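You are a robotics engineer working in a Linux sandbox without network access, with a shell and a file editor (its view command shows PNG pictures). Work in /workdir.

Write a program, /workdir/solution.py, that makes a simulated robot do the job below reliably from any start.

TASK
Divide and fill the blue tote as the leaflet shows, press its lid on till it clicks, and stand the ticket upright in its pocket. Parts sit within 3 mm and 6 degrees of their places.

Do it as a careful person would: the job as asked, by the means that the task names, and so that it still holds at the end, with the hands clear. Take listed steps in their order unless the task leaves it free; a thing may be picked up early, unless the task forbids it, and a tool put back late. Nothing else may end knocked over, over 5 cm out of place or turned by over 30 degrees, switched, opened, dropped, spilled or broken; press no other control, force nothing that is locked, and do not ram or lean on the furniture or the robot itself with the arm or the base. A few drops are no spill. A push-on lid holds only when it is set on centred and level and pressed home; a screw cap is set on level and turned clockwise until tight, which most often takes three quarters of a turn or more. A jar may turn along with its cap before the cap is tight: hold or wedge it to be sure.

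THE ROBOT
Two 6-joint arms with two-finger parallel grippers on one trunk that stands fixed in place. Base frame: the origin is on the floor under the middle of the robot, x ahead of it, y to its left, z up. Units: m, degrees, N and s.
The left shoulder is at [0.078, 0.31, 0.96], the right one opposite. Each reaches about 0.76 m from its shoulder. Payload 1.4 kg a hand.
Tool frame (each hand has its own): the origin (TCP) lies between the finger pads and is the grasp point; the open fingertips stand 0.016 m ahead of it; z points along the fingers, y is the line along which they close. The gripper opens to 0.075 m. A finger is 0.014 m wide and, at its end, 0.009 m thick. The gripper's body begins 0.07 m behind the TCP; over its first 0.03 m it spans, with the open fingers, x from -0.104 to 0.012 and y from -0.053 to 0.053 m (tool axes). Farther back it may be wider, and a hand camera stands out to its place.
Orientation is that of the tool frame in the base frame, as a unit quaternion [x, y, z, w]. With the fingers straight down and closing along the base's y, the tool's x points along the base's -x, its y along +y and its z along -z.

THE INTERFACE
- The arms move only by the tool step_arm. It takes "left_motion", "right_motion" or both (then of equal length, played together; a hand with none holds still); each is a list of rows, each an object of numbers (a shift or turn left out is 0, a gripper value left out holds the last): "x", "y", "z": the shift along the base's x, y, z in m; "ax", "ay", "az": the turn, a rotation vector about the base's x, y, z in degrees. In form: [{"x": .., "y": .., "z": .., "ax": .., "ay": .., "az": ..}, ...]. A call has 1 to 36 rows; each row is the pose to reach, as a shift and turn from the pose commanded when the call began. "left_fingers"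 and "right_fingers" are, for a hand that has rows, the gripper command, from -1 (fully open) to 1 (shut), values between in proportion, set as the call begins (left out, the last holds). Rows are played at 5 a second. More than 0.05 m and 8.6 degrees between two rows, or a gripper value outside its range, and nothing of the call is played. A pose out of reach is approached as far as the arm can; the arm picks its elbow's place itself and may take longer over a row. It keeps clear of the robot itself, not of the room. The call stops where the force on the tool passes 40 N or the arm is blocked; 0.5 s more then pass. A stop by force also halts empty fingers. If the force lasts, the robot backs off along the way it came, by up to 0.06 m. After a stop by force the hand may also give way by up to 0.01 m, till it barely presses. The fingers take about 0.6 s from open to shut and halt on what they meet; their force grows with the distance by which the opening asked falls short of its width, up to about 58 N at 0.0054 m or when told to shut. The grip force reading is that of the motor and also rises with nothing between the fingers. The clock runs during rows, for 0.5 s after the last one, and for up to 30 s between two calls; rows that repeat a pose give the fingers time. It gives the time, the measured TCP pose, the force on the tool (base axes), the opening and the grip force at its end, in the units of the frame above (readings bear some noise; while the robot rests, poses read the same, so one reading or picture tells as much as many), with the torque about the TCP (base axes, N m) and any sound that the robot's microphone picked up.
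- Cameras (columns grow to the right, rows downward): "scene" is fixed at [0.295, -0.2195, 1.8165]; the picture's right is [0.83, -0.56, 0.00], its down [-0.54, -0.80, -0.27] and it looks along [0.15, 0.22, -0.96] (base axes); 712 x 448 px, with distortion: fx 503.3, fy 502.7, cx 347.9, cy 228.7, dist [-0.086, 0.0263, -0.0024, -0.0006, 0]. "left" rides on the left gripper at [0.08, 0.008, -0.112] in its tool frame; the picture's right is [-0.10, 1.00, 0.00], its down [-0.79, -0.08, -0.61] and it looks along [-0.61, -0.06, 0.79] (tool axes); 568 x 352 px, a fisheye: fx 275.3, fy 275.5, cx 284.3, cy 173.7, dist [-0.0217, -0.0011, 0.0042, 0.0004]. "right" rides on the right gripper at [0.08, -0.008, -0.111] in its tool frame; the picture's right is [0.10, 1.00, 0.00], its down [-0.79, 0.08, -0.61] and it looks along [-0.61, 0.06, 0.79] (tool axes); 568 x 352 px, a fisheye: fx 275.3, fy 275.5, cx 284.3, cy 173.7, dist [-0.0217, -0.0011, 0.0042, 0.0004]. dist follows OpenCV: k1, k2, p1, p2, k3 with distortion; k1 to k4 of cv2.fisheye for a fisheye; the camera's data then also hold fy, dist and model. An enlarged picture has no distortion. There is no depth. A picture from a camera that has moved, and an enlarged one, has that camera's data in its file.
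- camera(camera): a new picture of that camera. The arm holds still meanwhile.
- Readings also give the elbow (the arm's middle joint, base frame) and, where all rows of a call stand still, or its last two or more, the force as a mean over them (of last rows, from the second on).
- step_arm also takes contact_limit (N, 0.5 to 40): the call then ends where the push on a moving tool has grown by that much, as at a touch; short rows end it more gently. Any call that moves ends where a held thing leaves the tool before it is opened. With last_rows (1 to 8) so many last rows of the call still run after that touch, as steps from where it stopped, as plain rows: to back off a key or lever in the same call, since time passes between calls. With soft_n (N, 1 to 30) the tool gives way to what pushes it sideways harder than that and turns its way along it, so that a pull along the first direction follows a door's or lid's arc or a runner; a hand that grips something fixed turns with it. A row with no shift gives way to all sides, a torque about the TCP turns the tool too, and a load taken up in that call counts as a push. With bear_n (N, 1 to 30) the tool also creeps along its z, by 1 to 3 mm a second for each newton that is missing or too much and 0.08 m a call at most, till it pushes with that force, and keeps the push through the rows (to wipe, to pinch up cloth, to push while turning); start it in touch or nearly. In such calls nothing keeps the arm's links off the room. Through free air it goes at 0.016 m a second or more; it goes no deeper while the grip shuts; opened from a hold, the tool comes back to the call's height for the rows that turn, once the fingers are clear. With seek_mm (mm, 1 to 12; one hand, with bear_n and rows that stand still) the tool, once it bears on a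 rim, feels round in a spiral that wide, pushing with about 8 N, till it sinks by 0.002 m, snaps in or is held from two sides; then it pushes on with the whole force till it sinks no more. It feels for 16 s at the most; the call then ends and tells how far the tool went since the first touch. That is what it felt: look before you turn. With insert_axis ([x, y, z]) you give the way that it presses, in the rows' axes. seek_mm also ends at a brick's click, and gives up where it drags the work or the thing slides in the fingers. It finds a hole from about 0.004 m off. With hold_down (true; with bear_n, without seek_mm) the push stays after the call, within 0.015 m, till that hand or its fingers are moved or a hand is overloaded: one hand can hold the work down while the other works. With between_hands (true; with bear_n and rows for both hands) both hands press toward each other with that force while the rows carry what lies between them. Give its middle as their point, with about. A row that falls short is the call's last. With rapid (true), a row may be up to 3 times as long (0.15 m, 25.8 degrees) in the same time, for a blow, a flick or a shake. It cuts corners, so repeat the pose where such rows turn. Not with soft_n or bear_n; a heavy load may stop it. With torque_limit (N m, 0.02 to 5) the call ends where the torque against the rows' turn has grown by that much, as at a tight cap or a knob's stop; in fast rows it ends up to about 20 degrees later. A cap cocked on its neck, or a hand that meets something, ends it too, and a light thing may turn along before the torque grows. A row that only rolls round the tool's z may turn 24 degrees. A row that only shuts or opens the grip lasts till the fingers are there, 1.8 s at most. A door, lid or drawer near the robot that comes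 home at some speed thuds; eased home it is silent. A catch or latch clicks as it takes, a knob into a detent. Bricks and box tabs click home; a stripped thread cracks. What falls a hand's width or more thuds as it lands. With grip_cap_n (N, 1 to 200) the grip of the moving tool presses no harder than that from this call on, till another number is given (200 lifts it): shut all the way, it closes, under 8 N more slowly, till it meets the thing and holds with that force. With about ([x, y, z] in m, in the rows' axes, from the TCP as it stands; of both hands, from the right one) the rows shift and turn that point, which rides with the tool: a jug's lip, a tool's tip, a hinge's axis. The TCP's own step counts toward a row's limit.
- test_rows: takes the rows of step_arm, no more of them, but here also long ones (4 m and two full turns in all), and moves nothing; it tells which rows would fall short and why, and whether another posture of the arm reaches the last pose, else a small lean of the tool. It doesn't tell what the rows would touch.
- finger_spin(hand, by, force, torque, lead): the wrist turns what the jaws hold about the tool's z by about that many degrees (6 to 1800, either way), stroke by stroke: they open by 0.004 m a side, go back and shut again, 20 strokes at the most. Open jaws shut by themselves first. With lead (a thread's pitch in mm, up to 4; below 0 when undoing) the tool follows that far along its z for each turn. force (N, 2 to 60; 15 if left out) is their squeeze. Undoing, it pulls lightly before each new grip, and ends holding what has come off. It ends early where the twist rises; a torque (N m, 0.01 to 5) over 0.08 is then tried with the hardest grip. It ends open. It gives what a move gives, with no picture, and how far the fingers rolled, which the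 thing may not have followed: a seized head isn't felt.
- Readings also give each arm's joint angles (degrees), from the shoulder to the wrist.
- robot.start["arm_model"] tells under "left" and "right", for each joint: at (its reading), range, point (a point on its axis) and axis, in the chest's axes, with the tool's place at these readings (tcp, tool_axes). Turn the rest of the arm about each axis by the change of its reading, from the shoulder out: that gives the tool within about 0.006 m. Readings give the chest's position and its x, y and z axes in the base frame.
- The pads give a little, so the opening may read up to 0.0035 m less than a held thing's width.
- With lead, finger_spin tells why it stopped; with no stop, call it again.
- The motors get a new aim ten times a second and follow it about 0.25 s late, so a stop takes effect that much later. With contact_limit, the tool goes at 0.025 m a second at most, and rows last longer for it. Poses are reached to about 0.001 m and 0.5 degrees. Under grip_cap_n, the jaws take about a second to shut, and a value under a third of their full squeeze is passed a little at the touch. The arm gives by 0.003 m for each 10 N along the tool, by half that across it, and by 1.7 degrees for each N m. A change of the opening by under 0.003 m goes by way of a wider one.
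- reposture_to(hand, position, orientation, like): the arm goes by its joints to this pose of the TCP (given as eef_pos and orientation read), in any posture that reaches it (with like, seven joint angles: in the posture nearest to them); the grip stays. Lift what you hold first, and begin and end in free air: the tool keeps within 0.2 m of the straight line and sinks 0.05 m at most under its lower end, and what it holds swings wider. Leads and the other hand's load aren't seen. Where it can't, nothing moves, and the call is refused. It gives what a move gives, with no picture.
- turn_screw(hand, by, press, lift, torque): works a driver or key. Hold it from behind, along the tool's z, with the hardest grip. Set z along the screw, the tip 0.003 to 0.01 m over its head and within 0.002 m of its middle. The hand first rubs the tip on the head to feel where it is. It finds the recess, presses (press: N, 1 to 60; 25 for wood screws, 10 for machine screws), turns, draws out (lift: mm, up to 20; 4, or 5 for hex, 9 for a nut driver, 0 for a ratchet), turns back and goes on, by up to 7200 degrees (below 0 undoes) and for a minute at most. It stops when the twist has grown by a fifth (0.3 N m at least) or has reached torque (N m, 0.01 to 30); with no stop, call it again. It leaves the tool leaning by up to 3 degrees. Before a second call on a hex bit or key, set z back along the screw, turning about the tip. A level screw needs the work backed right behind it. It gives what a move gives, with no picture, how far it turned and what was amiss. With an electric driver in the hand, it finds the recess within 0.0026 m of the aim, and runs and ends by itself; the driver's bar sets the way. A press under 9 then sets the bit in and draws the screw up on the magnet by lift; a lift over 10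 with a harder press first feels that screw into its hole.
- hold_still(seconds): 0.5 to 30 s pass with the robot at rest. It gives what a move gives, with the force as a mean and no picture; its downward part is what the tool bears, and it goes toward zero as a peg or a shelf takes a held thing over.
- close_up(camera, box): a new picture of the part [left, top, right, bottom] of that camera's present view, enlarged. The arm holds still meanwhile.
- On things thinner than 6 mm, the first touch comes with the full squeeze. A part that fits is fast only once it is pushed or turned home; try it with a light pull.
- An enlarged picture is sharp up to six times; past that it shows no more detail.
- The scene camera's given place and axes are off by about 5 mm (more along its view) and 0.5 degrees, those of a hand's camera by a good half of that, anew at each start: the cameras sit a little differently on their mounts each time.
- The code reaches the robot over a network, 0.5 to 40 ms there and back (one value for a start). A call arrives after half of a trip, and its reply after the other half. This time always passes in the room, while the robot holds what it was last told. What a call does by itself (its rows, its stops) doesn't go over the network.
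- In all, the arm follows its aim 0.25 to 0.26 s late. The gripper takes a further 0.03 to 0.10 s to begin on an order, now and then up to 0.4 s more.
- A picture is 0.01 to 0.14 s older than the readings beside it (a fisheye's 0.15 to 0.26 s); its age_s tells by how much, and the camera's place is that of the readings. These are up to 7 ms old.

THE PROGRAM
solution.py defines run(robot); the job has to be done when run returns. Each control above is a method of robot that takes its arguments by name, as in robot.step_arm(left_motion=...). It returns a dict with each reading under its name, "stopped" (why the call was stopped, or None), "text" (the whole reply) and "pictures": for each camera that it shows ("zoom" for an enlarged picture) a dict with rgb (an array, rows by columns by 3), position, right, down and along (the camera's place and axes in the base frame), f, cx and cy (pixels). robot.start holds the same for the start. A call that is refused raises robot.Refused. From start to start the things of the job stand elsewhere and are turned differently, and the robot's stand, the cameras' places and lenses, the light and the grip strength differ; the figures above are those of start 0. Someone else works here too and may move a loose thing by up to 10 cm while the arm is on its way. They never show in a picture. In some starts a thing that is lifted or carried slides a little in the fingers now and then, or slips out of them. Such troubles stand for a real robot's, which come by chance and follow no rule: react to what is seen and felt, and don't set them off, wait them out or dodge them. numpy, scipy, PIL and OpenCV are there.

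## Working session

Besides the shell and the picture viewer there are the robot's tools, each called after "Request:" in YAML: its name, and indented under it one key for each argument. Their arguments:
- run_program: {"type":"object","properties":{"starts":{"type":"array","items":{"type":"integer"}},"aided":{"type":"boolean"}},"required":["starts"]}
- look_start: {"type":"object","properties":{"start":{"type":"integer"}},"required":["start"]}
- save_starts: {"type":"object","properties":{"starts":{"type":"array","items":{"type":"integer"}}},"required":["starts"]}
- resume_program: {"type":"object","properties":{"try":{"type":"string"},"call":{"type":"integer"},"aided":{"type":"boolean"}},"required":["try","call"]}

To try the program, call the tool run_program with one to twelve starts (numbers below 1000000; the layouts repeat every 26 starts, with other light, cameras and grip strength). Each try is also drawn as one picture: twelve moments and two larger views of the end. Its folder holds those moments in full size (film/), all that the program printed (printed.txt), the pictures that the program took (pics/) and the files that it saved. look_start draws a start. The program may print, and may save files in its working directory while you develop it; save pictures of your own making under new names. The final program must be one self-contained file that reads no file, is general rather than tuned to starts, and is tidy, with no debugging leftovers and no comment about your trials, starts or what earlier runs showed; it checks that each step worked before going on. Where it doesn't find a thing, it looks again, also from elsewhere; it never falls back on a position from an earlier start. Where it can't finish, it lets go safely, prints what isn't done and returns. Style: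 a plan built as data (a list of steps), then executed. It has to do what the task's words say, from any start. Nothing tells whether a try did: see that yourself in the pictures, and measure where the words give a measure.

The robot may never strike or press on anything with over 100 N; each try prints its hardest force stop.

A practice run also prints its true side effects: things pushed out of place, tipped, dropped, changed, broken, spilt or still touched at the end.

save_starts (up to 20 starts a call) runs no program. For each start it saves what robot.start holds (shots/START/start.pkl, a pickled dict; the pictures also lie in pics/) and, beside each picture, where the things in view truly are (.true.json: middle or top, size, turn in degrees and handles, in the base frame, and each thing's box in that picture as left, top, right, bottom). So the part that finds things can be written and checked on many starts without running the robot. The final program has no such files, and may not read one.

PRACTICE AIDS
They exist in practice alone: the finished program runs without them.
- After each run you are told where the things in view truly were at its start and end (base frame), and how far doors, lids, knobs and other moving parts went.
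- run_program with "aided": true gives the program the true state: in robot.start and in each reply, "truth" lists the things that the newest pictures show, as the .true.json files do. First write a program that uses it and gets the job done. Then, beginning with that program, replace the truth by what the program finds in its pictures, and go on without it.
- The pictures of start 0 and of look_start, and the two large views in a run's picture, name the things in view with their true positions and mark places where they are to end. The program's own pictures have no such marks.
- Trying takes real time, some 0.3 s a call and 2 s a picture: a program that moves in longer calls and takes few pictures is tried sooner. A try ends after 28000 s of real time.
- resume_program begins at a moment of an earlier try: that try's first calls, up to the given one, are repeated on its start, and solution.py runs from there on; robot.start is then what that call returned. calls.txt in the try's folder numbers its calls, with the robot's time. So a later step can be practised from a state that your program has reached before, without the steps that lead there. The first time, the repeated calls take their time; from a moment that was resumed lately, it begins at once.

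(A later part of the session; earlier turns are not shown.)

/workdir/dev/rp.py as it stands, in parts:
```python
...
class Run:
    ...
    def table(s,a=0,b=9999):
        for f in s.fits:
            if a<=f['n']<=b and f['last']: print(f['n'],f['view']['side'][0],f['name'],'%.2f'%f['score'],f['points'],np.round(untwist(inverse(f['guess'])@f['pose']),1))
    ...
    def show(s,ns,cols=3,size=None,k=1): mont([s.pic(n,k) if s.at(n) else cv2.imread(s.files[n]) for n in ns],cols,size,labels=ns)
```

Request:
run_program:
  starts: [204,206,207,208,209,210,211,212]
  aided: true

```text
start 204: the program ran to its end; ended at 706 s after 304 calls; force stops 0; side effects: none; picture: runs/042_start204/film.png
truly, at the start (base frame, m): blue tote middle [0.487, 0.171, 0.765], turned 70.0 degrees; long divider middle [0.472, 0.358, 0.765], turned -81.0 degrees; short divider middle [0.547, 0.371, 0.765], turned -81.0 degrees; long divider middle [0.509, 0.365, 0.765], turned -81.0 degrees; short divider middle [0.584, 0.377, 0.765], turned -81.0 degrees; blacked spacer tube middle [0.383, -0.072, 0.77], turned 161.0 degrees; blacked spacer tube middle [0.609, -0.014, 0.77], turned 164.0 degrees; blacked spacer tube middle [0.387, -0.173, 0.77], turned -46.0 degrees; grooved chrome ferrule middle [0.536, -0.037, 0.77], turned -86.0 degrees; grooved chrome ferrule middle [0.501, -0.091, 0.77], turned 85.0 degrees; grooved chrome ferrule middle [0.671, -0.171, 0.77], turned 152.0 degrees; anodised grip sleeve middle [0.684, -0.088, 0.77], turned -102.0 degrees; anodised grip sleeve middle [0.433, -0.017, 0.77], turned -103.0 degrees; anodised grip sleeve middle [0.562, -0.12, 0.77], turned 173.0 degrees; batch ticket middle [0.434, 0.352, 0.768], turned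 -81.0 degrees; tote lid middle [0.656, 0.165, 0.767], turned -86.0 degrees
truly, at the end (base frame, m): blue tote middle [0.477, 0.163, 0.765], turned -18.0 degrees; long divider middle [0.483, 0.18, 0.766], turned -18.0 degrees; short divider middle [0.459, 0.174, 0.766], turned 72.0 degrees; long divider middle [0.471, 0.145, 0.766], turned 162.0 degrees; short divider middle [0.5, 0.16, 0.766], turned 72.0 degrees; blacked spacer tube middle [0.383, -0.072, 0.77], turned 161.0 degrees; blacked spacer tube middle [0.609, -0.014, 0.77], turned 164.0 degrees; blacked spacer tube middle [0.387, -0.173, 0.77], turned -46.0 degrees; grooved chrome ferrule middle [0.536, -0.037, 0.77], turned -86.0 degrees; grooved chrome ferrule middle [0.501, -0.091, 0.77], turned 85.0 degrees; grooved chrome ferrule middle [0.671, -0.171, 0.77], turned 152.0 degrees; anodised grip sleeve middle [0.486, 0.007, 0.77], turned -63.0 degrees; anodised grip sleeve middle [0.488, 0.2, 0.777], turned -16.0 degrees; anodised grip sleeve middle [0.45, 0.213, 0.777], turned -160.0 degrees; batch ticket middle [0.409, 0.359, 0.768], turned -91.0 degrees; tote lid middle [0.656, 0.165, 0.767], turned -86.0 degrees
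#192 RELAY red sleeve [680.7 -88.8 740. ] [658.8 -33.  740. ] right 52
#237 FOUND tote [475.6 169.  744. ] [-0.9  1.4  1.8] 0 [(0.95, 458)]
Trouble while trying to stand a red sleeve in its cell: the tote wasn't where it had been
#247 FOUND tote [475.9 168.9 744.1] [0.4 0.8 1.4] 0 [(0.94, 462)]
Trouble while trying to stand a red sleeve in its cell: the tote wasn't where it had been
#257 FOUND tote [475.  169.2 743.5] [-0.5  0.4  0.8] 0 [(0.96, 458)]
Trouble while trying to stand a red sleeve in its cell: the tote wasn't where it had been
#267 FOUND tote [475.7 168.7 744. ] [0.3 0.1 1.5] 0 [(0.96, 459)]
Trouble while trying to stand a red sleeve in its cell: the tote wasn't where it had been
#277 FOUND tote [476.  169.  743.7] [1.  0.6 1.2] 0 [(0.93, 461)]
Trouble while trying to stand a red sleeve in its cell: the tote wasn't where it had been
#287 FOUND tote [475.7 168.5 744.1] [-0.2  0.3  1. ] 0 [(0.95, 460)]
Trouble while trying to stand a red sleeve in its cell: the tote wasn't where it had been
#297 FOUND tote [475.4 168.3 743.7] [-1.   0.3  1.4] 0 [(0.96, 457)]
Trouble while trying to stand a red sleeve in its cell: the tote wasn't where it had been
Not done: stand a red sleeve in its cell; stand a chrome ferrule in its cell; stand a black tube in its cell; press the lid on till it clicks; stand the ticket in its pocket; see that the ticket stands upright
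calls 304 time 706.1

start 206: the program ran to its end; ended at 333 s after 131 calls; force stops 0; side effects: none; picture: runs/042_start206/film.png
truly, at the start (base frame, m): blue tote middle [0.391, 0.194, 0.765], turned 19.0 degrees; long divider middle [0.459, 0.407, 0.765], turned -74.0 degrees; short divider middle [0.532, 0.427, 0.765], turned -74.0 degrees; long divider middle [0.495, 0.417, 0.765], turned -74.0 degrees; short divider middle [0.568, 0.438, 0.765], turned -74.0 degrees; blacked spacer tube middle [0.446, -0.127, 0.77], turned 136.0 degrees; blacked spacer tube middle [0.403, -0.028, 0.77], turned 156.0 degrees; blacked spacer tube middle [0.309, 0.036, 0.77], turned 146.0 degrees; grooved chrome ferrule middle [0.456, 0.039, 0.77], turned -96.0 degrees; grooved chrome ferrule middle [0.325, -0.152, 0.77], turned 12.0 degrees; grooved chrome ferrule middle [0.46, -0.206, 0.77], turned 78.0 degrees; anodised grip sleeve middle [0.561, -0.059, 0.77], turned -9.0 degrees; anodised grip sleeve middle [0.521, 0.058, 0.77], turned -41.0 degrees; anodised grip sleeve middle [0.377, 0.043, 0.77], turned -150.0 degrees; batch ticket middle [0.422, 0.396, 0.768], turned -74.0 degrees; tote lid middle [0.56, 0.196, 0.767], turned -87.0 degrees
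truly, at the end (base frame, m): blue tote middle [0.389, 0.195, 0.765], turned -15.0 degrees; long divider middle [0.393, 0.212, 0.766], turned -15.0 degrees; short divider middle [0.37, 0.205, 0.766], turned 75.0 degrees; long divider middle [0.384, 0.177, 0.766], turned 165.0 degrees; short divider middle [0.544, 0.411, 0.765], turned -88.0 degrees; blacked spacer tube middle [0.446, -0.127, 0.77], turned 136.0 degrees; blacked spacer tube middle [0.403, -0.028, 0.77], turned 156.0 degrees; blacked spacer tube middle [0.309, 0.036, 0.77], turned 146.0 degrees; grooved chrome ferrule middle [0.456, 0.039, 0.77], turned -96.0 degrees; grooved chrome ferrule middle [0.325, -0.152, 0.77], turned 12.0 degrees; grooved chrome ferrule middle [0.46, -0.206, 0.77], turned 78.0 degrees; anodised grip sleeve middle [0.561, -0.059, 0.77], turned -9.0 degrees; anodised grip sleeve middle [0.521, 0.058, 0.77], turned -41.0 degrees; anodised grip sleeve middle [0.377, 0.043, 0.77], turned -150.0 degrees; batch ticket middle [0.393, 0.404, 0.768], turned -88.0 degrees; tote lid middle [0.56, 0.196, 0.767], turned -87.0 degrees
Trouble while trying to slot in a short divider: the short divider is out of reach
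Trouble while trying to slot in a short divider: the short divider is out of reach
Trouble while trying to slot in a short divider: the short divider is out of reach
Trouble while trying to slot in a short divider: the short divider is out of reach
Trouble while trying to slot in a short divider: the short divider is out of reach
Trouble while trying to slot in a short divider: the short divider is out of reach
Trouble while trying to slot in a short divider: the short divider is out of reach
Not done: slot in a short divider; stand a red sleeve in its cell; stand a chrome ferrule in its cell; stand a black tube in its cell; press the lid on till it clicks; stand the ticket in its pocket; see that the ticket stands upright
calls 131 time 332.7

start 207: the program ran to its end; ended at 959 s after 454 calls; force stops 0; side effects: none; picture: runs/042_start207/film.png
truly, at the start (base frame, m): blue tote middle [0.441, 0.112, 0.765], turned 77.0 degrees; long divider middle [0.529, 0.295, 0.765], turned -57.0 degrees; short divider middle [0.592, 0.337, 0.765], turned -57.0 degrees; long divider middle [0.56, 0.316, 0.765], turned -57.0 degrees; short divider middle [0.624, 0.358, 0.765], turned -57.0 degrees; blacked spacer tube middle [0.343, -0.085, 0.77], turned -18.0 degrees; blacked spacer tube middle [0.504, -0.194, 0.77], turned 19.0 degrees; blacked spacer tube middle [0.609, -0.122, 0.77], turned 97.0 degrees; grooved chrome ferrule middle [0.415, -0.33, 0.77], turned -129.0 degrees; grooved chrome ferrule middle [0.511, -0.074, 0.77], turned 129.0 degrees; grooved chrome ferrule middle [0.46, -0.142, 0.77], turned 45.0 degrees; anodised grip sleeve middle [0.49, -0.284, 0.77], turned 2.0 degrees; anodised grip sleeve middle [0.319, -0.007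, 0.77], turned 169.0 degrees; anodised grip sleeve middle [0.423, -0.214, 0.77], turned 106.0 degrees; batch ticket middle [0.497, 0.274, 0.768], turned -57.0 degrees; tote lid middle [0.612, 0.112, 0.767], turned -86.0 degrees
truly, at the end (base frame, m): blue tote middle [0.437, 0.124, 0.765], turned 161.0 degrees; short divider middle [0.456, 0.112, 0.766], turned -109.0 degrees; long divider middle [0.443, 0.142, 0.766], turned -19.0 degrees; short divider middle [0.415, 0.126, 0.766], turned -109.0 degrees; blacked spacer tube middle [0.448, 0.155, 0.777], turned 84.0 degrees; blacked spacer tube middle [0.487, 0.143, 0.777], turned 59.0 degrees; blacked spacer tube middle [0.407, 0.171, 0.777], turned 138.0 degrees; grooved chrome ferrule middle [0.396, 0.138, 0.777], turned -59.0 degrees; grooved chrome ferrule middle [0.44, 0.124, 0.777], turned 152.0 degrees; grooved chrome ferrule middle [0.476, 0.111, 0.777], turned 99.0 degrees; anodised grip sleeve middle [0.422, 0.087, 0.777], turned 57.0 degrees; anodised grip sleeve middle [0.466, 0.072, 0.777], turned -167.0 degrees; anodised grip sleeve middle [0.383, 0.102, 0.777], turned 100.0 degrees; batch ticket middle [0.456, 0.18, 0.769], turned -19.0 degrees; tote lid middle [0.435, 0.119, 0.808], turned 161.0 degrees; divider stand middle [0.537, 0.301, 0.749], turned -42.0 degrees
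#257 FOUND chrome ferrule [ 555.5 -157.9  740. ] [92.1 -9.9  2.4] 0 [(0.62, 195)]
Trouble while trying to stand a chrome ferrule in its cell: the chrome ferrule wasn't where it had been
The tote is filled and shut, and the ticket stands in its pocket.
calls 454 time 959.3

start 208: the program ran to its end; ended at 1014 s after 483 calls; force stops 0; side effects: none; picture: runs/042_start208/film.png
truly, at the start (base frame, m): blue tote middle [0.452, -0.001, 0.765], turned 16.0 degrees; long divider middle [0.476, 0.22, 0.765], turned -76.0 degrees; short divider middle [0.549, 0.238, 0.765], turned -76.0 degrees; long divider middle [0.513, 0.229, 0.765], turned -76.0 degrees; short divider middle [0.586, 0.247, 0.765], turned -76.0 degrees; blacked spacer tube middle [0.526, 0.115, 0.77], turned -104.0 degrees; blacked spacer tube middle [0.527, -0.427, 0.77], turned 141.0 degrees; blacked spacer tube middle [0.522, -0.165, 0.77], turned -121.0 degrees; grooved chrome ferrule middle [0.469, -0.13, 0.77], turned -27.0 degrees; grooved chrome ferrule middle [0.469, -0.22, 0.77], turned 127.0 degrees; grooved chrome ferrule middle [0.589, -0.254, 0.77], turned -9.0 degrees; anodised grip sleeve middle [0.596, -0.377, 0.77], turned 52.0 degrees; anodised grip sleeve middle [0.396, 0.128, 0.77], turned 105.0 degrees; anodised grip sleeve middle [0.445, -0.35, 0.77], turned 115.0 degrees; batch ticket middle [0.439, 0.211, 0.768], turned -76.0 degrees; tote lid middle [0.653, -0.009, 0.767], turned -92.0 degrees
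truly, at the end (base frame, m): blue tote middle [0.443, -0.004, 0.765], turned -58.0 degrees; long divider middle [0.459, 0.006, 0.766], turned -58.0 degrees; long divider middle [0.427, -0.014, 0.766], turned -58.0 degrees; blacked spacer tube middle [0.435, -0.059, 0.777], turned -74.0 degrees; blacked spacer tube middle [0.391, 0.015, 0.777], turned -154.0 degrees; blacked spacer tube middle [0.414, -0.021, 0.777], turned -105.0 degrees; grooved chrome ferrule middle [0.419, 0.033, 0.777], turned -12.0 degrees; grooved chrome ferrule middle [0.443, -0.002, 0.777], turned 136.0 degrees; grooved chrome ferrule middle [0.466, -0.04, 0.777], turned 21.0 degrees; anodised grip sleeve middle [0.5, -0.018, 0.777], turned 58.0 degrees; anodised grip sleeve middle [0.454, 0.053, 0.777], turned 105.0 degrees; anodised grip sleeve middle [0.476, 0.019, 0.777], turned 160.0 degrees; batch ticket middle [0.393, -0.035, 0.769], turned 122.0 degrees; tote lid middle [0.448, -0.001, 0.808], turned -58.0 degrees; divider stand middle [0.5, 0.227, 0.749], turned -71.0 degrees
#49 RELAY lid [656.3 -24.  740. ] [614.4  -1.2 740. ] right 47
Trouble while trying to have the lid within reach: the right arm stopped: stopped in row 9 (right hand): the held thing left the tool; the commanded pose is now the measured one
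#60 DROP lid [651.9 -29.8 830. ] [128.7 156.9  84.4]
#62 FOUND lid [644.2 -31.9 741.7] [-7.7 -2.   1.7] 1 [(0.84, 333), (0.79, 128), (0.73, 132)]
#62 RELAY lid [644.2 -31.9 741.7] [614.4  -1.2 740. ] right 44
Trouble while trying to stand a black tube in its cell: the right arm stopped: stopped in row 9 (right hand): the held thing left the tool; the commanded pose is now the measured one
#357 DROP black tube [ 515.7 -444.2  827.5] [ 406.2 -168.2   76.8]
#359 FOUND black tube [ 510.6 -441.1  740. ] [-5.   3.1  0. ] 0 [(0.69, 166)]
The tote is filled and shut, and the ticket stands in its pocket.
calls 483 time 1013.9

start 209: the program ran to its end; ended at 981 s after 457 calls; force stops 0; side effects: none; picture: runs/042_start209/film.png
truly, at the start (base frame, m): blue tote middle [0.347, 0.189, 0.765], turned -6.0 degrees; long divider middle [0.355, 0.385, 0.765], turned -123.0 degrees; short divider middle [0.419, 0.343, 0.765], turned -123.0 degrees; long divider middle [0.387, 0.364, 0.765], turned -123.0 degrees; short divider middle [0.45, 0.323, 0.765], turned -123.0 degrees; blacked spacer tube middle [0.405, -0.161, 0.77], turned -32.0 degrees; blacked spacer tube middle [0.525, -0.192, 0.77], turned -96.0 degrees; blacked spacer tube middle [0.581, -0.136, 0.77], turned -21.0 degrees; grooved chrome ferrule middle [0.496, -0.128, 0.77], turned 3.0 degrees; grooved chrome ferrule middle [0.552, 0.046, 0.77], turned -94.0 degrees; grooved chrome ferrule middle [0.591, -0.057, 0.77], turned -174.0 degrees; anodised grip sleeve middle [0.512, -0.034, 0.77], turned -156.0 degrees; anodised grip sleeve middle [0.434, -0.234, 0.77], turned -174.0 degrees; anodised grip sleeve middle [0.509, 0.126, 0.77], turned 89.0 degrees; batch ticket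 middle [0.323, 0.405, 0.768], turned -123.0 degrees; tote lid middle [0.355, -0.038, 0.767], turned 96.0 degrees
truly, at the end (base frame, m): blue tote middle [0.348, 0.191, 0.765], turned -20.0 degrees; long divider middle [0.341, 0.173, 0.766], turned 160.0 degrees; short divider middle [0.33, 0.203, 0.766], turned 70.0 degrees; long divider middle [0.354, 0.208, 0.766], turned 160.0 degrees; short divider middle [0.37, 0.188, 0.766], turned 70.0 degrees; blacked spacer tube middle [0.296, 0.173, 0.777], turned 23.0 degrees; blacked spacer tube middle [0.336, 0.159, 0.777], turned -34.0 degrees; grooved chrome ferrule middle [0.348, 0.191, 0.777], turned 40.0 degrees; grooved chrome ferrule middle [0.387, 0.176, 0.777], turned -144.0 degrees; anodised grip sleeve middle [0.401, 0.214, 0.777], turned -165.0 degrees; anodised grip sleeve middle [0.36, 0.228, 0.777], turned 145.0 degrees; batch ticket middle [0.328, 0.135, 0.769], turned 160.0 degrees; tote lid middle [0.35, 0.196, 0.808], turned 160.0 degrees; divider stand middle [0.385, 0.365, 0.749], turned -124.0 degrees; nail box middle [0.352, -0.595, 0.751], turned -82.0 degrees; pin packet middle [0.437, -0.595, 0.749], turned -102.0 degrees
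#35 FEW ['tote', 'lid', 'rack', 'short divider', 'short divider', 'long divider', 'long divider', 'ticket', 'red sleeve', 'red sleeve', 'red sleeve', 'chrome ferrule', 'chrome ferrule', 'chrome ferrule', 'black tube', 'black tube']
Trouble while trying to stand a black tube in its cell: the right arm stopped: stopped in row 9 (right hand): the held thing left the tool; the commanded pose is now the measured one
#307 DROP black tube [ 521.1 -192.9  822.8] [ 296.3 -305.5   78.9]
#309 FOUND black tube [ 518.6 -198.   740. ] [-2.5 -5.2  0. ] 0 [(0.55, 166)]
#360 FOUND black tube [ 620.6 -187.2  740. ] [ 42.1 -50.    0. ] 0 [(0.61, 167)]
Trouble while trying to stand a black tube in its cell: the black tube wasn't where it had been
The tote is filled and shut, and the ticket stands in its pocket.
calls 457 time 981.1

start 210: the program ran to its end; ended at 980 s after 463 calls; force stops 0; side effects: none; picture: runs/042_start210/film.png
truly, at the start (base frame, m): blue tote middle [0.372, 0.063, 0.765], turned -3.0 degrees; long divider middle [0.355, 0.266, 0.765], turned -95.0 degrees; short divider middle [0.431, 0.259, 0.765], turned -95.0 degrees; long divider middle [0.393, 0.262, 0.765], turned -95.0 degrees; short divider middle [0.469, 0.255, 0.765], turned -95.0 degrees; blacked spacer tube middle [0.399, -0.188, 0.77], turned 169.0 degrees; blacked spacer tube middle [0.388, -0.098, 0.77], turned 46.0 degrees; blacked spacer tube middle [0.333, -0.132, 0.77], turned 115.0 degrees; grooved chrome ferrule middle [0.405, -0.358, 0.77], turned 140.0 degrees; grooved chrome ferrule middle [0.343, -0.367, 0.77], turned 125.0 degrees; grooved chrome ferrule middle [0.299, -0.285, 0.77], turned 142.0 degrees; anodised grip sleeve middle [0.457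, -0.172, 0.77], turned 98.0 degrees; anodised grip sleeve middle [0.32, -0.21, 0.77], turned 78.0 degrees; anodised grip sleeve middle [0.61, -0.227, 0.77], turned 177.0 degrees; batch ticket middle [0.317, 0.269, 0.768], turned -95.0 degrees; tote lid middle [0.543, 0.039, 0.767], turned -178.0 degrees
truly, at the end (base frame, m): blue tote middle [0.37, 0.068, 0.765], turned -35.0 degrees; long divider middle [0.359, 0.053, 0.766], turned 145.0 degrees; short divider middle [0.355, 0.085, 0.766], turned 55.0 degrees; long divider middle [0.38, 0.083, 0.766], turned 145.0 degrees; short divider middle [0.39, 0.06, 0.766], turned 55.0 degrees; blacked spacer tube middle [0.315, 0.065, 0.777], turned -152.0 degrees; blacked spacer tube middle [0.349, 0.039, 0.777], turned 70.0 degrees; blacked spacer tube middle [0.384, 0.015, 0.777], turned 123.0 degrees; grooved chrome ferrule middle [0.367, 0.072, 0.777], turned -146.0 degrees; grooved chrome ferrule middle [0.334, 0.094, 0.777], turned -169.0 degrees; grooved chrome ferrule middle [0.405, 0.044, 0.777], turned -76.0 degrees; anodised grip sleeve middle [0.393, 0.101, 0.777], turned 137.0 degrees; anodised grip sleeve middle [0.358, 0.124, 0.777], turned 101.0 degrees; batch ticket middle [0.337, 0.02, 0.769], turned 145.0 degrees; tote lid middle [0.373, 0.072, 0.808], turned 145.0 degrees; divider stand middle [0.392, 0.262, 0.749], turned -95.0 degrees
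Trouble while trying to slot in a long divider: the long divider isn't home in its slots
Trouble while trying to slot in a long divider: the long divider isn't home in its slots
#194 FOUND red sleeve [ 654.8 -191.7  740. ] [55.2 48.4  0. ] 0 [(0.74, 96), (0.47, 118), (0.62, 167)]
Trouble while trying to stand a red sleeve in its cell: the red sleeve wasn't where it had been
The tote is filled and shut, and the ticket stands in its pocket.
calls 463 time 979.7

start 211: the program ran to its end; ended at 976 s after 461 calls; force stops 0; side effects: none; picture: runs/042_start211/film.png
truly, at the start (base frame, m): blue tote middle [0.38, 0.044, 0.765], turned -92.0 degrees; long divider middle [0.393, 0.262, 0.765], turned -73.0 degrees; short divider middle [0.466, 0.284, 0.765], turned -73.0 degrees; long divider middle [0.429, 0.273, 0.765], turned -73.0 degrees; short divider middle [0.502, 0.295, 0.765], turned -73.0 degrees; blacked spacer tube middle [0.268, 0.073, 0.77], turned -153.0 degrees; blacked spacer tube middle [0.315, -0.099, 0.77], turned 11.0 degrees; blacked spacer tube middle [0.366, -0.234, 0.77], turned 95.0 degrees; grooved chrome ferrule middle [0.333, -0.337, 0.77], turned 104.0 degrees; grooved chrome ferrule middle [0.316, -0.195, 0.77], turned -109.0 degrees; grooved chrome ferrule middle [0.521, 0.148, 0.77], turned -131.0 degrees; anodised grip sleeve middle [0.558, -0.295, 0.77], turned 42.0 degrees; anodised grip sleeve middle [0.558, -0.088, 0.77], turned 24.0 degrees; anodised grip sleeve middle [0.429, -0.189, 0.77], turned 79.0 degrees; batch ticket middle [0.356, 0.252, 0.768], turned -73.0 degrees; tote lid middle [0.551, 0.033, 0.767], turned -88.0 degrees
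truly, at the end (base frame, m): blue tote middle [0.38, 0.048, 0.765], turned -36.0 degrees; long divider middle [0.391, 0.063, 0.766], turned -36.0 degrees; short divider middle [0.366, 0.065, 0.766], turned 54.0 degrees; long divider middle [0.369, 0.033, 0.766], turned -36.0 degrees; short divider middle [0.401, 0.04, 0.766], turned 54.0 degrees; blacked spacer tube middle [0.395, -0.005, 0.777], turned 155.0 degrees; blacked spacer tube middle [0.36, 0.021, 0.777], turned 34.0 degrees; blacked spacer tube middle [0.325, 0.044, 0.777], turned 132.0 degrees; grooved chrome ferrule middle [0.415, 0.025, 0.777], turned 171.0 degrees; grooved chrome ferrule middle [0.346, 0.073, 0.777], turned -74.0 degrees; grooved chrome ferrule middle [0.377, 0.051, 0.777], turned 146.0 degrees; anodised grip sleeve middle [0.403, 0.083, 0.777], turned 96.0 degrees; anodised grip sleeve middle [0.438, 0.056, 0.777], turned 17.0 degrees; anodised grip sleeve middle [0.369, 0.103, 0.777], turned 162.0 degrees; batch ticket middle [0.347, 0.001, 0.769], turned 144.0 degrees; tote lid middle [0.384, 0.053, 0.809], turned -35.0 degrees
Trouble while trying to slot in a long divider: the long divider isn't home in its slots
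Trouble while trying to slot in a long divider: the long divider isn't home in its slots
The tote is filled and shut, and the ticket stands in its pocket.
calls 461 time 975.8

start 212: the program ran to its end; ended at 1035 s after 475 calls; force stops 0; side effects: none; picture: runs/042_start212/film.png
truly, at the start (base frame, m): blue tote middle [0.43, 0.152, 0.765], turned 127.0 degrees; long divider middle [0.402, 0.4, 0.765], turned -100.0 degrees; short divider middle [0.477, 0.387, 0.765], turned -100.0 degrees; long divider middle [0.439, 0.394, 0.765], turned -100.0 degrees; short divider middle [0.514, 0.38, 0.765], turned -100.0 degrees; blacked spacer tube middle [0.321, -0.066, 0.77], turned 20.0 degrees; blacked spacer tube middle [0.573, -0.001, 0.77], turned -165.0 degrees; blacked spacer tube middle [0.39, -0.079, 0.77], turned 104.0 degrees; grooved chrome ferrule middle [0.467, -0.273, 0.77], turned 58.0 degrees; grooved chrome ferrule middle [0.595, -0.066, 0.77], turned -162.0 degrees; grooved chrome ferrule middle [0.582, 0.243, 0.77], turned -90.0 degrees; anodised grip sleeve middle [0.593, -0.182, 0.77], turned -148.0 degrees; anodised grip sleeve middle [0.456, -0.054, 0.77], turned 86.0 degrees; anodised grip sleeve middle [0.525, -0.171, 0.77], turned 8.0 degrees; batch ticket middle [0.364, 0.407, 0.768], turned -100.0 degrees; tote lid middle [0.61, 0.116, 0.767], turned -79.0 degrees
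truly, at the end (base frame, m): blue tote middle [0.427, 0.149, 0.765], turned 156.0 degrees; long divider middle [0.434, 0.166, 0.766], turned 156.0 degrees; short divider middle [0.444, 0.135, 0.766], turned -114.0 degrees; long divider middle [0.42, 0.132, 0.766], turned 156.0 degrees; short divider middle [0.405, 0.153, 0.766], turned -114.0 degrees; blacked spacer tube middle [0.48, 0.162, 0.777], turned 113.0 degrees; blacked spacer tube middle [0.441, 0.179, 0.777], turned -174.0 degrees; grooved chrome ferrule middle [0.388, 0.168, 0.777], turned 124.0 degrees; grooved chrome ferrule middle [0.467, 0.132, 0.777], turned -128.0 degrees; grooved chrome ferrule middle [0.429, 0.15, 0.777], turned -55.0 degrees; anodised grip sleeve middle [0.371, 0.131, 0.777], turned 6.0 degrees; anodised grip sleeve middle [0.447, 0.094, 0.777], turned 109.0 degrees; anodised grip sleeve middle [0.412, 0.114, 0.777], turned 45.0 degrees; batch ticket middle [0.451, 0.201, 0.769], turned -24.0 degrees; tote lid middle [0.425, 0.144, 0.808], turned 156.0 degrees; divider stand middle [0.437, 0.394, 0.749], turned -101.0 degrees
Trouble while trying to stand a red sleeve in its cell: the right arm stopped: stopped in row 9 (right hand): the held thing left the tool; the commanded pose is now the measured one
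#202 DROP red sleeve [ 588.9 -178.2  814.6] [-282.7  234.5   69.5]
#204 FOUND red sleeve [ 534.3 -226.3  758. ] [-54.6 -48.1  18. ] 90 [(0.65, 167)]
#204 RELAY red sleeve [ 534.3 -226.3  758. ] [ 547.5 -256.8  758. ] right 105
The tote is filled and shut, and the ticket stands in its pocket.
calls 475 time 1034.9
```

```bash
cd /workdir/dev; grep -n "" ../runs/042_start204/notes.txt | sed -n '/#22[0-9]/,/#24[0-9]/p' | cut -c1-170 | head -20; python3 - <<'E'
from rp import *
r=Run('042_start204')
r.table(228,246)
r.show([n for n in sorted(r.files) if 228<=n<=246][:3],3,520)
E
grep "DRAW\|YAW\|TAKE\|PLACED" ../runs/042_start206/notes.txt | cut -c1-170; echo;  grep "DRAW\|YAW\|TAKE short" ../runs/041_start206/notes.txt | cut -c1-170; grep "PLACED long" ../runs/042_start21[01]/notes.txt | cut -c1-170
```

```text
170:#220 down [ 8.2 -0.3  1.9 -0.1  1.1  0. ]
171:#221 width 34.2
172:#223 miss [ 0.1  1.   0.1  0.3  0.3 -0.2] [ 0.   4.3  3.4 -7.7  0.   0. ]
173:#224 HELD red sleeve 1 0.92 0.92 [ 0.  -0.2  0.1  0.  -0.8  0. ]
174:#224 hover tote [-5.3 -0.2 -9.2  0.7  0.3 -0.1]
175:#225 miss [-0.1  0.2  0.  -0.2  0.2  0.1] [ 0.   4.9  2.7 -7.6  0.   0. ]
176:#226 HELD red sleeve 21 0.89 0.43 [-28.5  -0.6   5.7  -0.   43.5   0. ]
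177:#226 hover tote [-28.3   0.4   3.4  -0.4  44.    0.2]
178:#228 HELD red sleeve 6 0.26 0.59 [ 27.    0.4  19.   -0.  -47.2  -0. ]
179:#228 hover tote [ 17.8   1.5  18.9   2.6 -38.3  -1.1]
180:#229 miss [-0.6 -1.3  0.9  0.3 -0.8 -0.2] [ 0.   4.   3.6 -7.6  0.   0. ]
181:#230 HELD red sleeve 1 0.66 0.66 [-4.2  0.2  0.2 -0.   0.1  0. ]
182:#230 hover tote [-8.4  5.8  4.6 -0.8 -0.7 -0.1]
183:#231 miss [-0.1 -0.2  0.1 -0.2 -0.3 -0.1] [ 0.   4.5  2.9 -7.4  0.   0. ]
184:#232 HELD red sleeve 21 0.78 0.4 [-33.8  -1.1   4.7  -0.   44.4   0. ]
185:#232 hover tote [-35.6  -0.7   6.5  -0.2  43.2  -0.4]
186:#234 HELD red sleeve 2 0.15 1.0 [ 28.8   0.9  19.7   0.  -40.1   0. ]
187:#236 miss [-0.1 -1.7  0.  -0.5 -0.2  0.1] [ 0.   2.3  3.5 -3.5  0.   0. ]
188:#237 FOUND tote [475.6 169.  744. ] [-0.9  1.4  1.8] 0 [(0.95, 458)]
189:#237 trouble the tote wasn't where it had been
228 l red sleeve 0.26 75 [ 0.2 -0.6 -1.  -0.  -0.6  0. ]
228 l red sleeve 0.99 41 [ 1.4 -0.2  5.7  0.   1.1  0. ]
228 l red sleeve 0.30 95 [ 0.9 -0.2 -1.1 -0.   1.4  0. ]
228 l red sleeve 0.28 97 [ 0.4 -0.2  0.8  0.   1.8 -0. ]
228 l red sleeve 0.24 107 [ 0.8 -0.2  0.6  0.   1.   0. ]
228 l red sleeve 0.59 91 [-8.  -0.3  8.  -0.  14.9  0. ]
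228 l tote 0.93 50 [ 0.   2.5 -0.2 -1.1 -1.1 -0.2]
230 l red sleeve 0.66 104 [-4.2  0.2  0.2 -0.   0.1  0. ]
230 l tote 0.85 165 [-1.3 -2.9 -0.3  0.5  0.7 -0. ]
232 l red sleeve 0.78 44 [ 0.7 -0.  -0.2 -0.   0.5  0. ]
232 l red sleeve 0.79 44 [ 0.4 -0.1  5.7 -0.   1.4 -0. ]
232 l red sleeve 0.27 90 [ 0.6 -0.1  1.3 -0.   0.6 -0. ]
232 l red sleeve 0.26 90 [ 1.1 -0.1 -0.2 -0.  -0.7 -0. ]
232 l red sleeve 0.24 96 [ 0.6 -0.1  1.   0.   0.3  0. ]
232 l red sleeve 0.32 88 [-5.5  0.   5.2  0.   1.9 -0. ]
232 l red sleeve 0.23 90 [-3.2  0.1  0.9  0.  -3.9  0. ]
232 l red sleeve 0.20 96 [-2.5  0.1  1.3  0.  -4.1 -0. ]
232 l red sleeve 0.19 121 [-1.8  0.1 -1.6 -0.  -5.8  0. ]
232 l red sleeve 0.28 45 [ 1.7  0.3  2.6 -0.   1.4  0. ]
232 l red sleeve 0.32 40 [ 1.8  0.1 -0.2 -0.   3.9 -0. ]
232 l red sleeve 0.29 40 [ 1.8  0.  -0.5 -0.   4.4 -0. ]
232 l red sleeve 0.29 40 [ 1.7 -0.2 -0.2 -0.   4.7  0. ]
232 l red sleeve 0.16 100 [-1.4  1.3  0.3 -0.   3.4 -0. ]
232 l red sleeve 0.18 108 [-4.5  0.8  0.7  0.1 -6.6  0. ]
232 l red sleeve 0.15 110 [-0.4  1.6  0.9 -0.   5.6 -0. ]
232 l red sleeve 0.19 130 [ -3.4   0.6  -0.3   0.  -10.6  -0. ]
232 l red sleeve 0.39 77 [-0.2 -1.  -2.9 -0.  -2.4 -0. ]
232 l red sleeve 0.40 80 [-3.  -1.1  3.4 -0.  -0.6 -0. ]
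232 l red sleeve 0.25 44 [ 2.3 -0.  -0.6 -0.   8.   0. ]
232 l red sleeve 0.22 44 [ 2.3  0.  -1.3 -0.   8.   0. ]
232 l tote 0.85 148 [ 1.8 -0.  -0.2  0.3  0.9  0.2]
234 l red sleeve 0.15 135 [-0.1 -0.6 -0.9 -0.  -0.9 -0. ]
234 l red sleeve 1.00 56 [ 1.4 -0.2  5.9  0.  -0.7  0. ]
234 l tote 0.00 0 [0. 0. 0. 0. 0. 0.]
237 l tote 0.83 503 [-1.9  0.8  1.1  0.4  0.1  1.5]
237 l tote 0.95 458 [ 1.9 -0.5  1.   0.1 -0.   1.5]
237 l tote 0.41 479 [-0.8  1.8  1.5  3.8 -0.2  1.3]
237 l tote 0.40 493 [1.2 0.4 1.7 0.6 0.2 1.3]
240 l red sleeve 0.96 56 [-0.7  0.1  0.3 -0.  -0.5  0. ]
240 l tote 0.78 183 [ 0.2 -1.4 -1.1 -0.8  0.2  0.2]
242 l red sleeve 0.84 36 [ 0.6 -0.1  0.  -0.   0.1  0. ]
242 l red sleeve 0.81 35 [ 0.5 -0.1  5.6 -0.   2.   0. ]
242 l red sleeve 0.58 35 [ 0.5 -0.1  1.1 -0.   1.2 -0. ]
242 l red sleeve 0.29 87 [-0.3 -0.1  0.3 -0.   2.5 -0. ]
242 l red sleeve 0.26 96 [ 0.5 -0.1 -0.2 -0.   0.6 -0. ]
242 l red sleeve 0.28 84 [-3.8 -0.2  4.8  0.   2.1 -0. ]
242 l red sleeve 0.24 85 [-3.3  0.   1.   0.1 -0.8  0. ]
242 l red sleeve 0.19 90 [-2.5  0.   0.5  0.  -3.5  0. ]
242 l red sleeve 0.19 109 [-2.1  0.1  0.9  0.  -4.8  0. ]
242 l red sleeve 0.41 36 [ 2.3  0.2  3.  -0.   2.  -0. ]
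242 l red sleeve 0.39 36 [ 2.3  0.2 -0.9 -0.   4.3  0. ]
242 l red sleeve 0.34 36 [ 1.9  0.2 -0.4 -0.   4.5 -0. ]
242 l red sleeve 0.35 36 [ 1.8  0.1 -1.2 -0.   4.3 -0. ]
242 l red sleeve 0.14 91 [-1.1  1.2 -0.6 -0.   5.2 -0. ]
242 l red sleeve 0.18 108 [-3.6  1.  -0.3  0.  -7.7  0. ]
242 l red sleeve 0.16 119 [-3.1  1.   0.9  0.  -6.6 -0. ]
242 l red sleeve 0.18 126 [-3.7  0.7  0.1  0.  -9.8 -0. ]
242 l red sleeve 0.41 70 [ 0.5 -0.5 -0.4  0.1 -1.6 -0. ]
242 l red sleeve 0.38 71 [-2.6 -0.7  5.7  0.1  0.3  0. ]
242 l red sleeve 0.24 41 [ 2.5  0.  -0.9 -0.   7.9  0. ]
242 l red sleeve 0.24 39 [ 2.4  0.1 -0.8 -0.   8.   0. ]
242 l tote 0.87 170 [-0.1  0.5 -0.3  0.6  0.4  0.2]
244 l red sleeve 0.21 132 [-0.6 -0.7  3.1 -0.   0.5  0. ]
244 l red sleeve 0.98 57 [-1.6 -0.2  4.2  0.   0.3  0. ]
244 l tote 0.00 10 [0. 0. 0. 0. 0. 0.]
#35 YAW 18.950097004359044 -16.159688862222197
#49 TAKE long divider left 10 3.1
#55 DRAW 5 [inf inf inf inf  6.  6.  6.  6.]
#60 DRAW [ 0.5 -0.3  0.  -0.   0.1  0.6]
#72 PLACED long divider True [ 0.  12.9  3.6] [ 0.  -0.1 -0.4 -0.3  1.   0.7]
#72 TAKE long divider left 10 3.0
#104 PLACED long divider True [ -0.  -23.8   3.6] [-0.   0.2 -0.4 -0.1  0.2  0.1]
#104 TAKE short divider left 10 4.7
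#130 PLACED short divider True [-20.9  -0.1   3.2] [-0.1 -0.6 -0.8  0.6  0.3 -0.3]

#35 YAW 18.882832700197007 -16.301986367736664
#61 DRAW 5 [inf inf inf inf  6.  6.  6.  6.]
#66 DRAW [-0.8 -4.5  0.4  0.9 -0.1  0.3]
#106 TAKE short divider left 10 4.8
#127 TAKE short divider left 10 4.9
../runs/042_start210/notes.txt:#68 PLACED long divider True [-0.1 15.   5.4] [-0.1  2.   1.4  4.1  0.5  0.6]
../runs/042_start210/notes.txt:#85 PLACED long divider True [-0.  14.5  6.2] [-0.   1.5  2.2  4.2  0.   0.3]
../runs/042_start210/notes.txt:#103 PLACED long divider True [-0.  14.3  6.5] [-0.   1.3  2.5  3.9 -0.4  0.1]
../runs/042_start210/notes.txt:#121 PLACED long divider True [  0. -24.   4.] [-0.   0.  -0.   0.1 -1.   0.3]
../runs/042_start211/notes.txt:#78 PLACED long divider True [-0.  14.5  6.5] [-0.   1.5  2.5  4.5 -0.2  0.2]
../runs/042_start211/notes.txt:#100 PLACED long divider True [-0.  14.6  6.1] [-0.   1.6  2.1  4.3  0.   0.2]
../runs/042_start211/notes.txt:#118 PLACED long divider True [-0.  14.6  6.2] [-0.   1.6  2.2  4.4  0.   0.2]
../runs/042_start211/notes.txt:#139 PLACED long divider True [  0.  -24.1   4.1] [ 0.  -0.1  0.1 -0.1  0.9  0.2]
```

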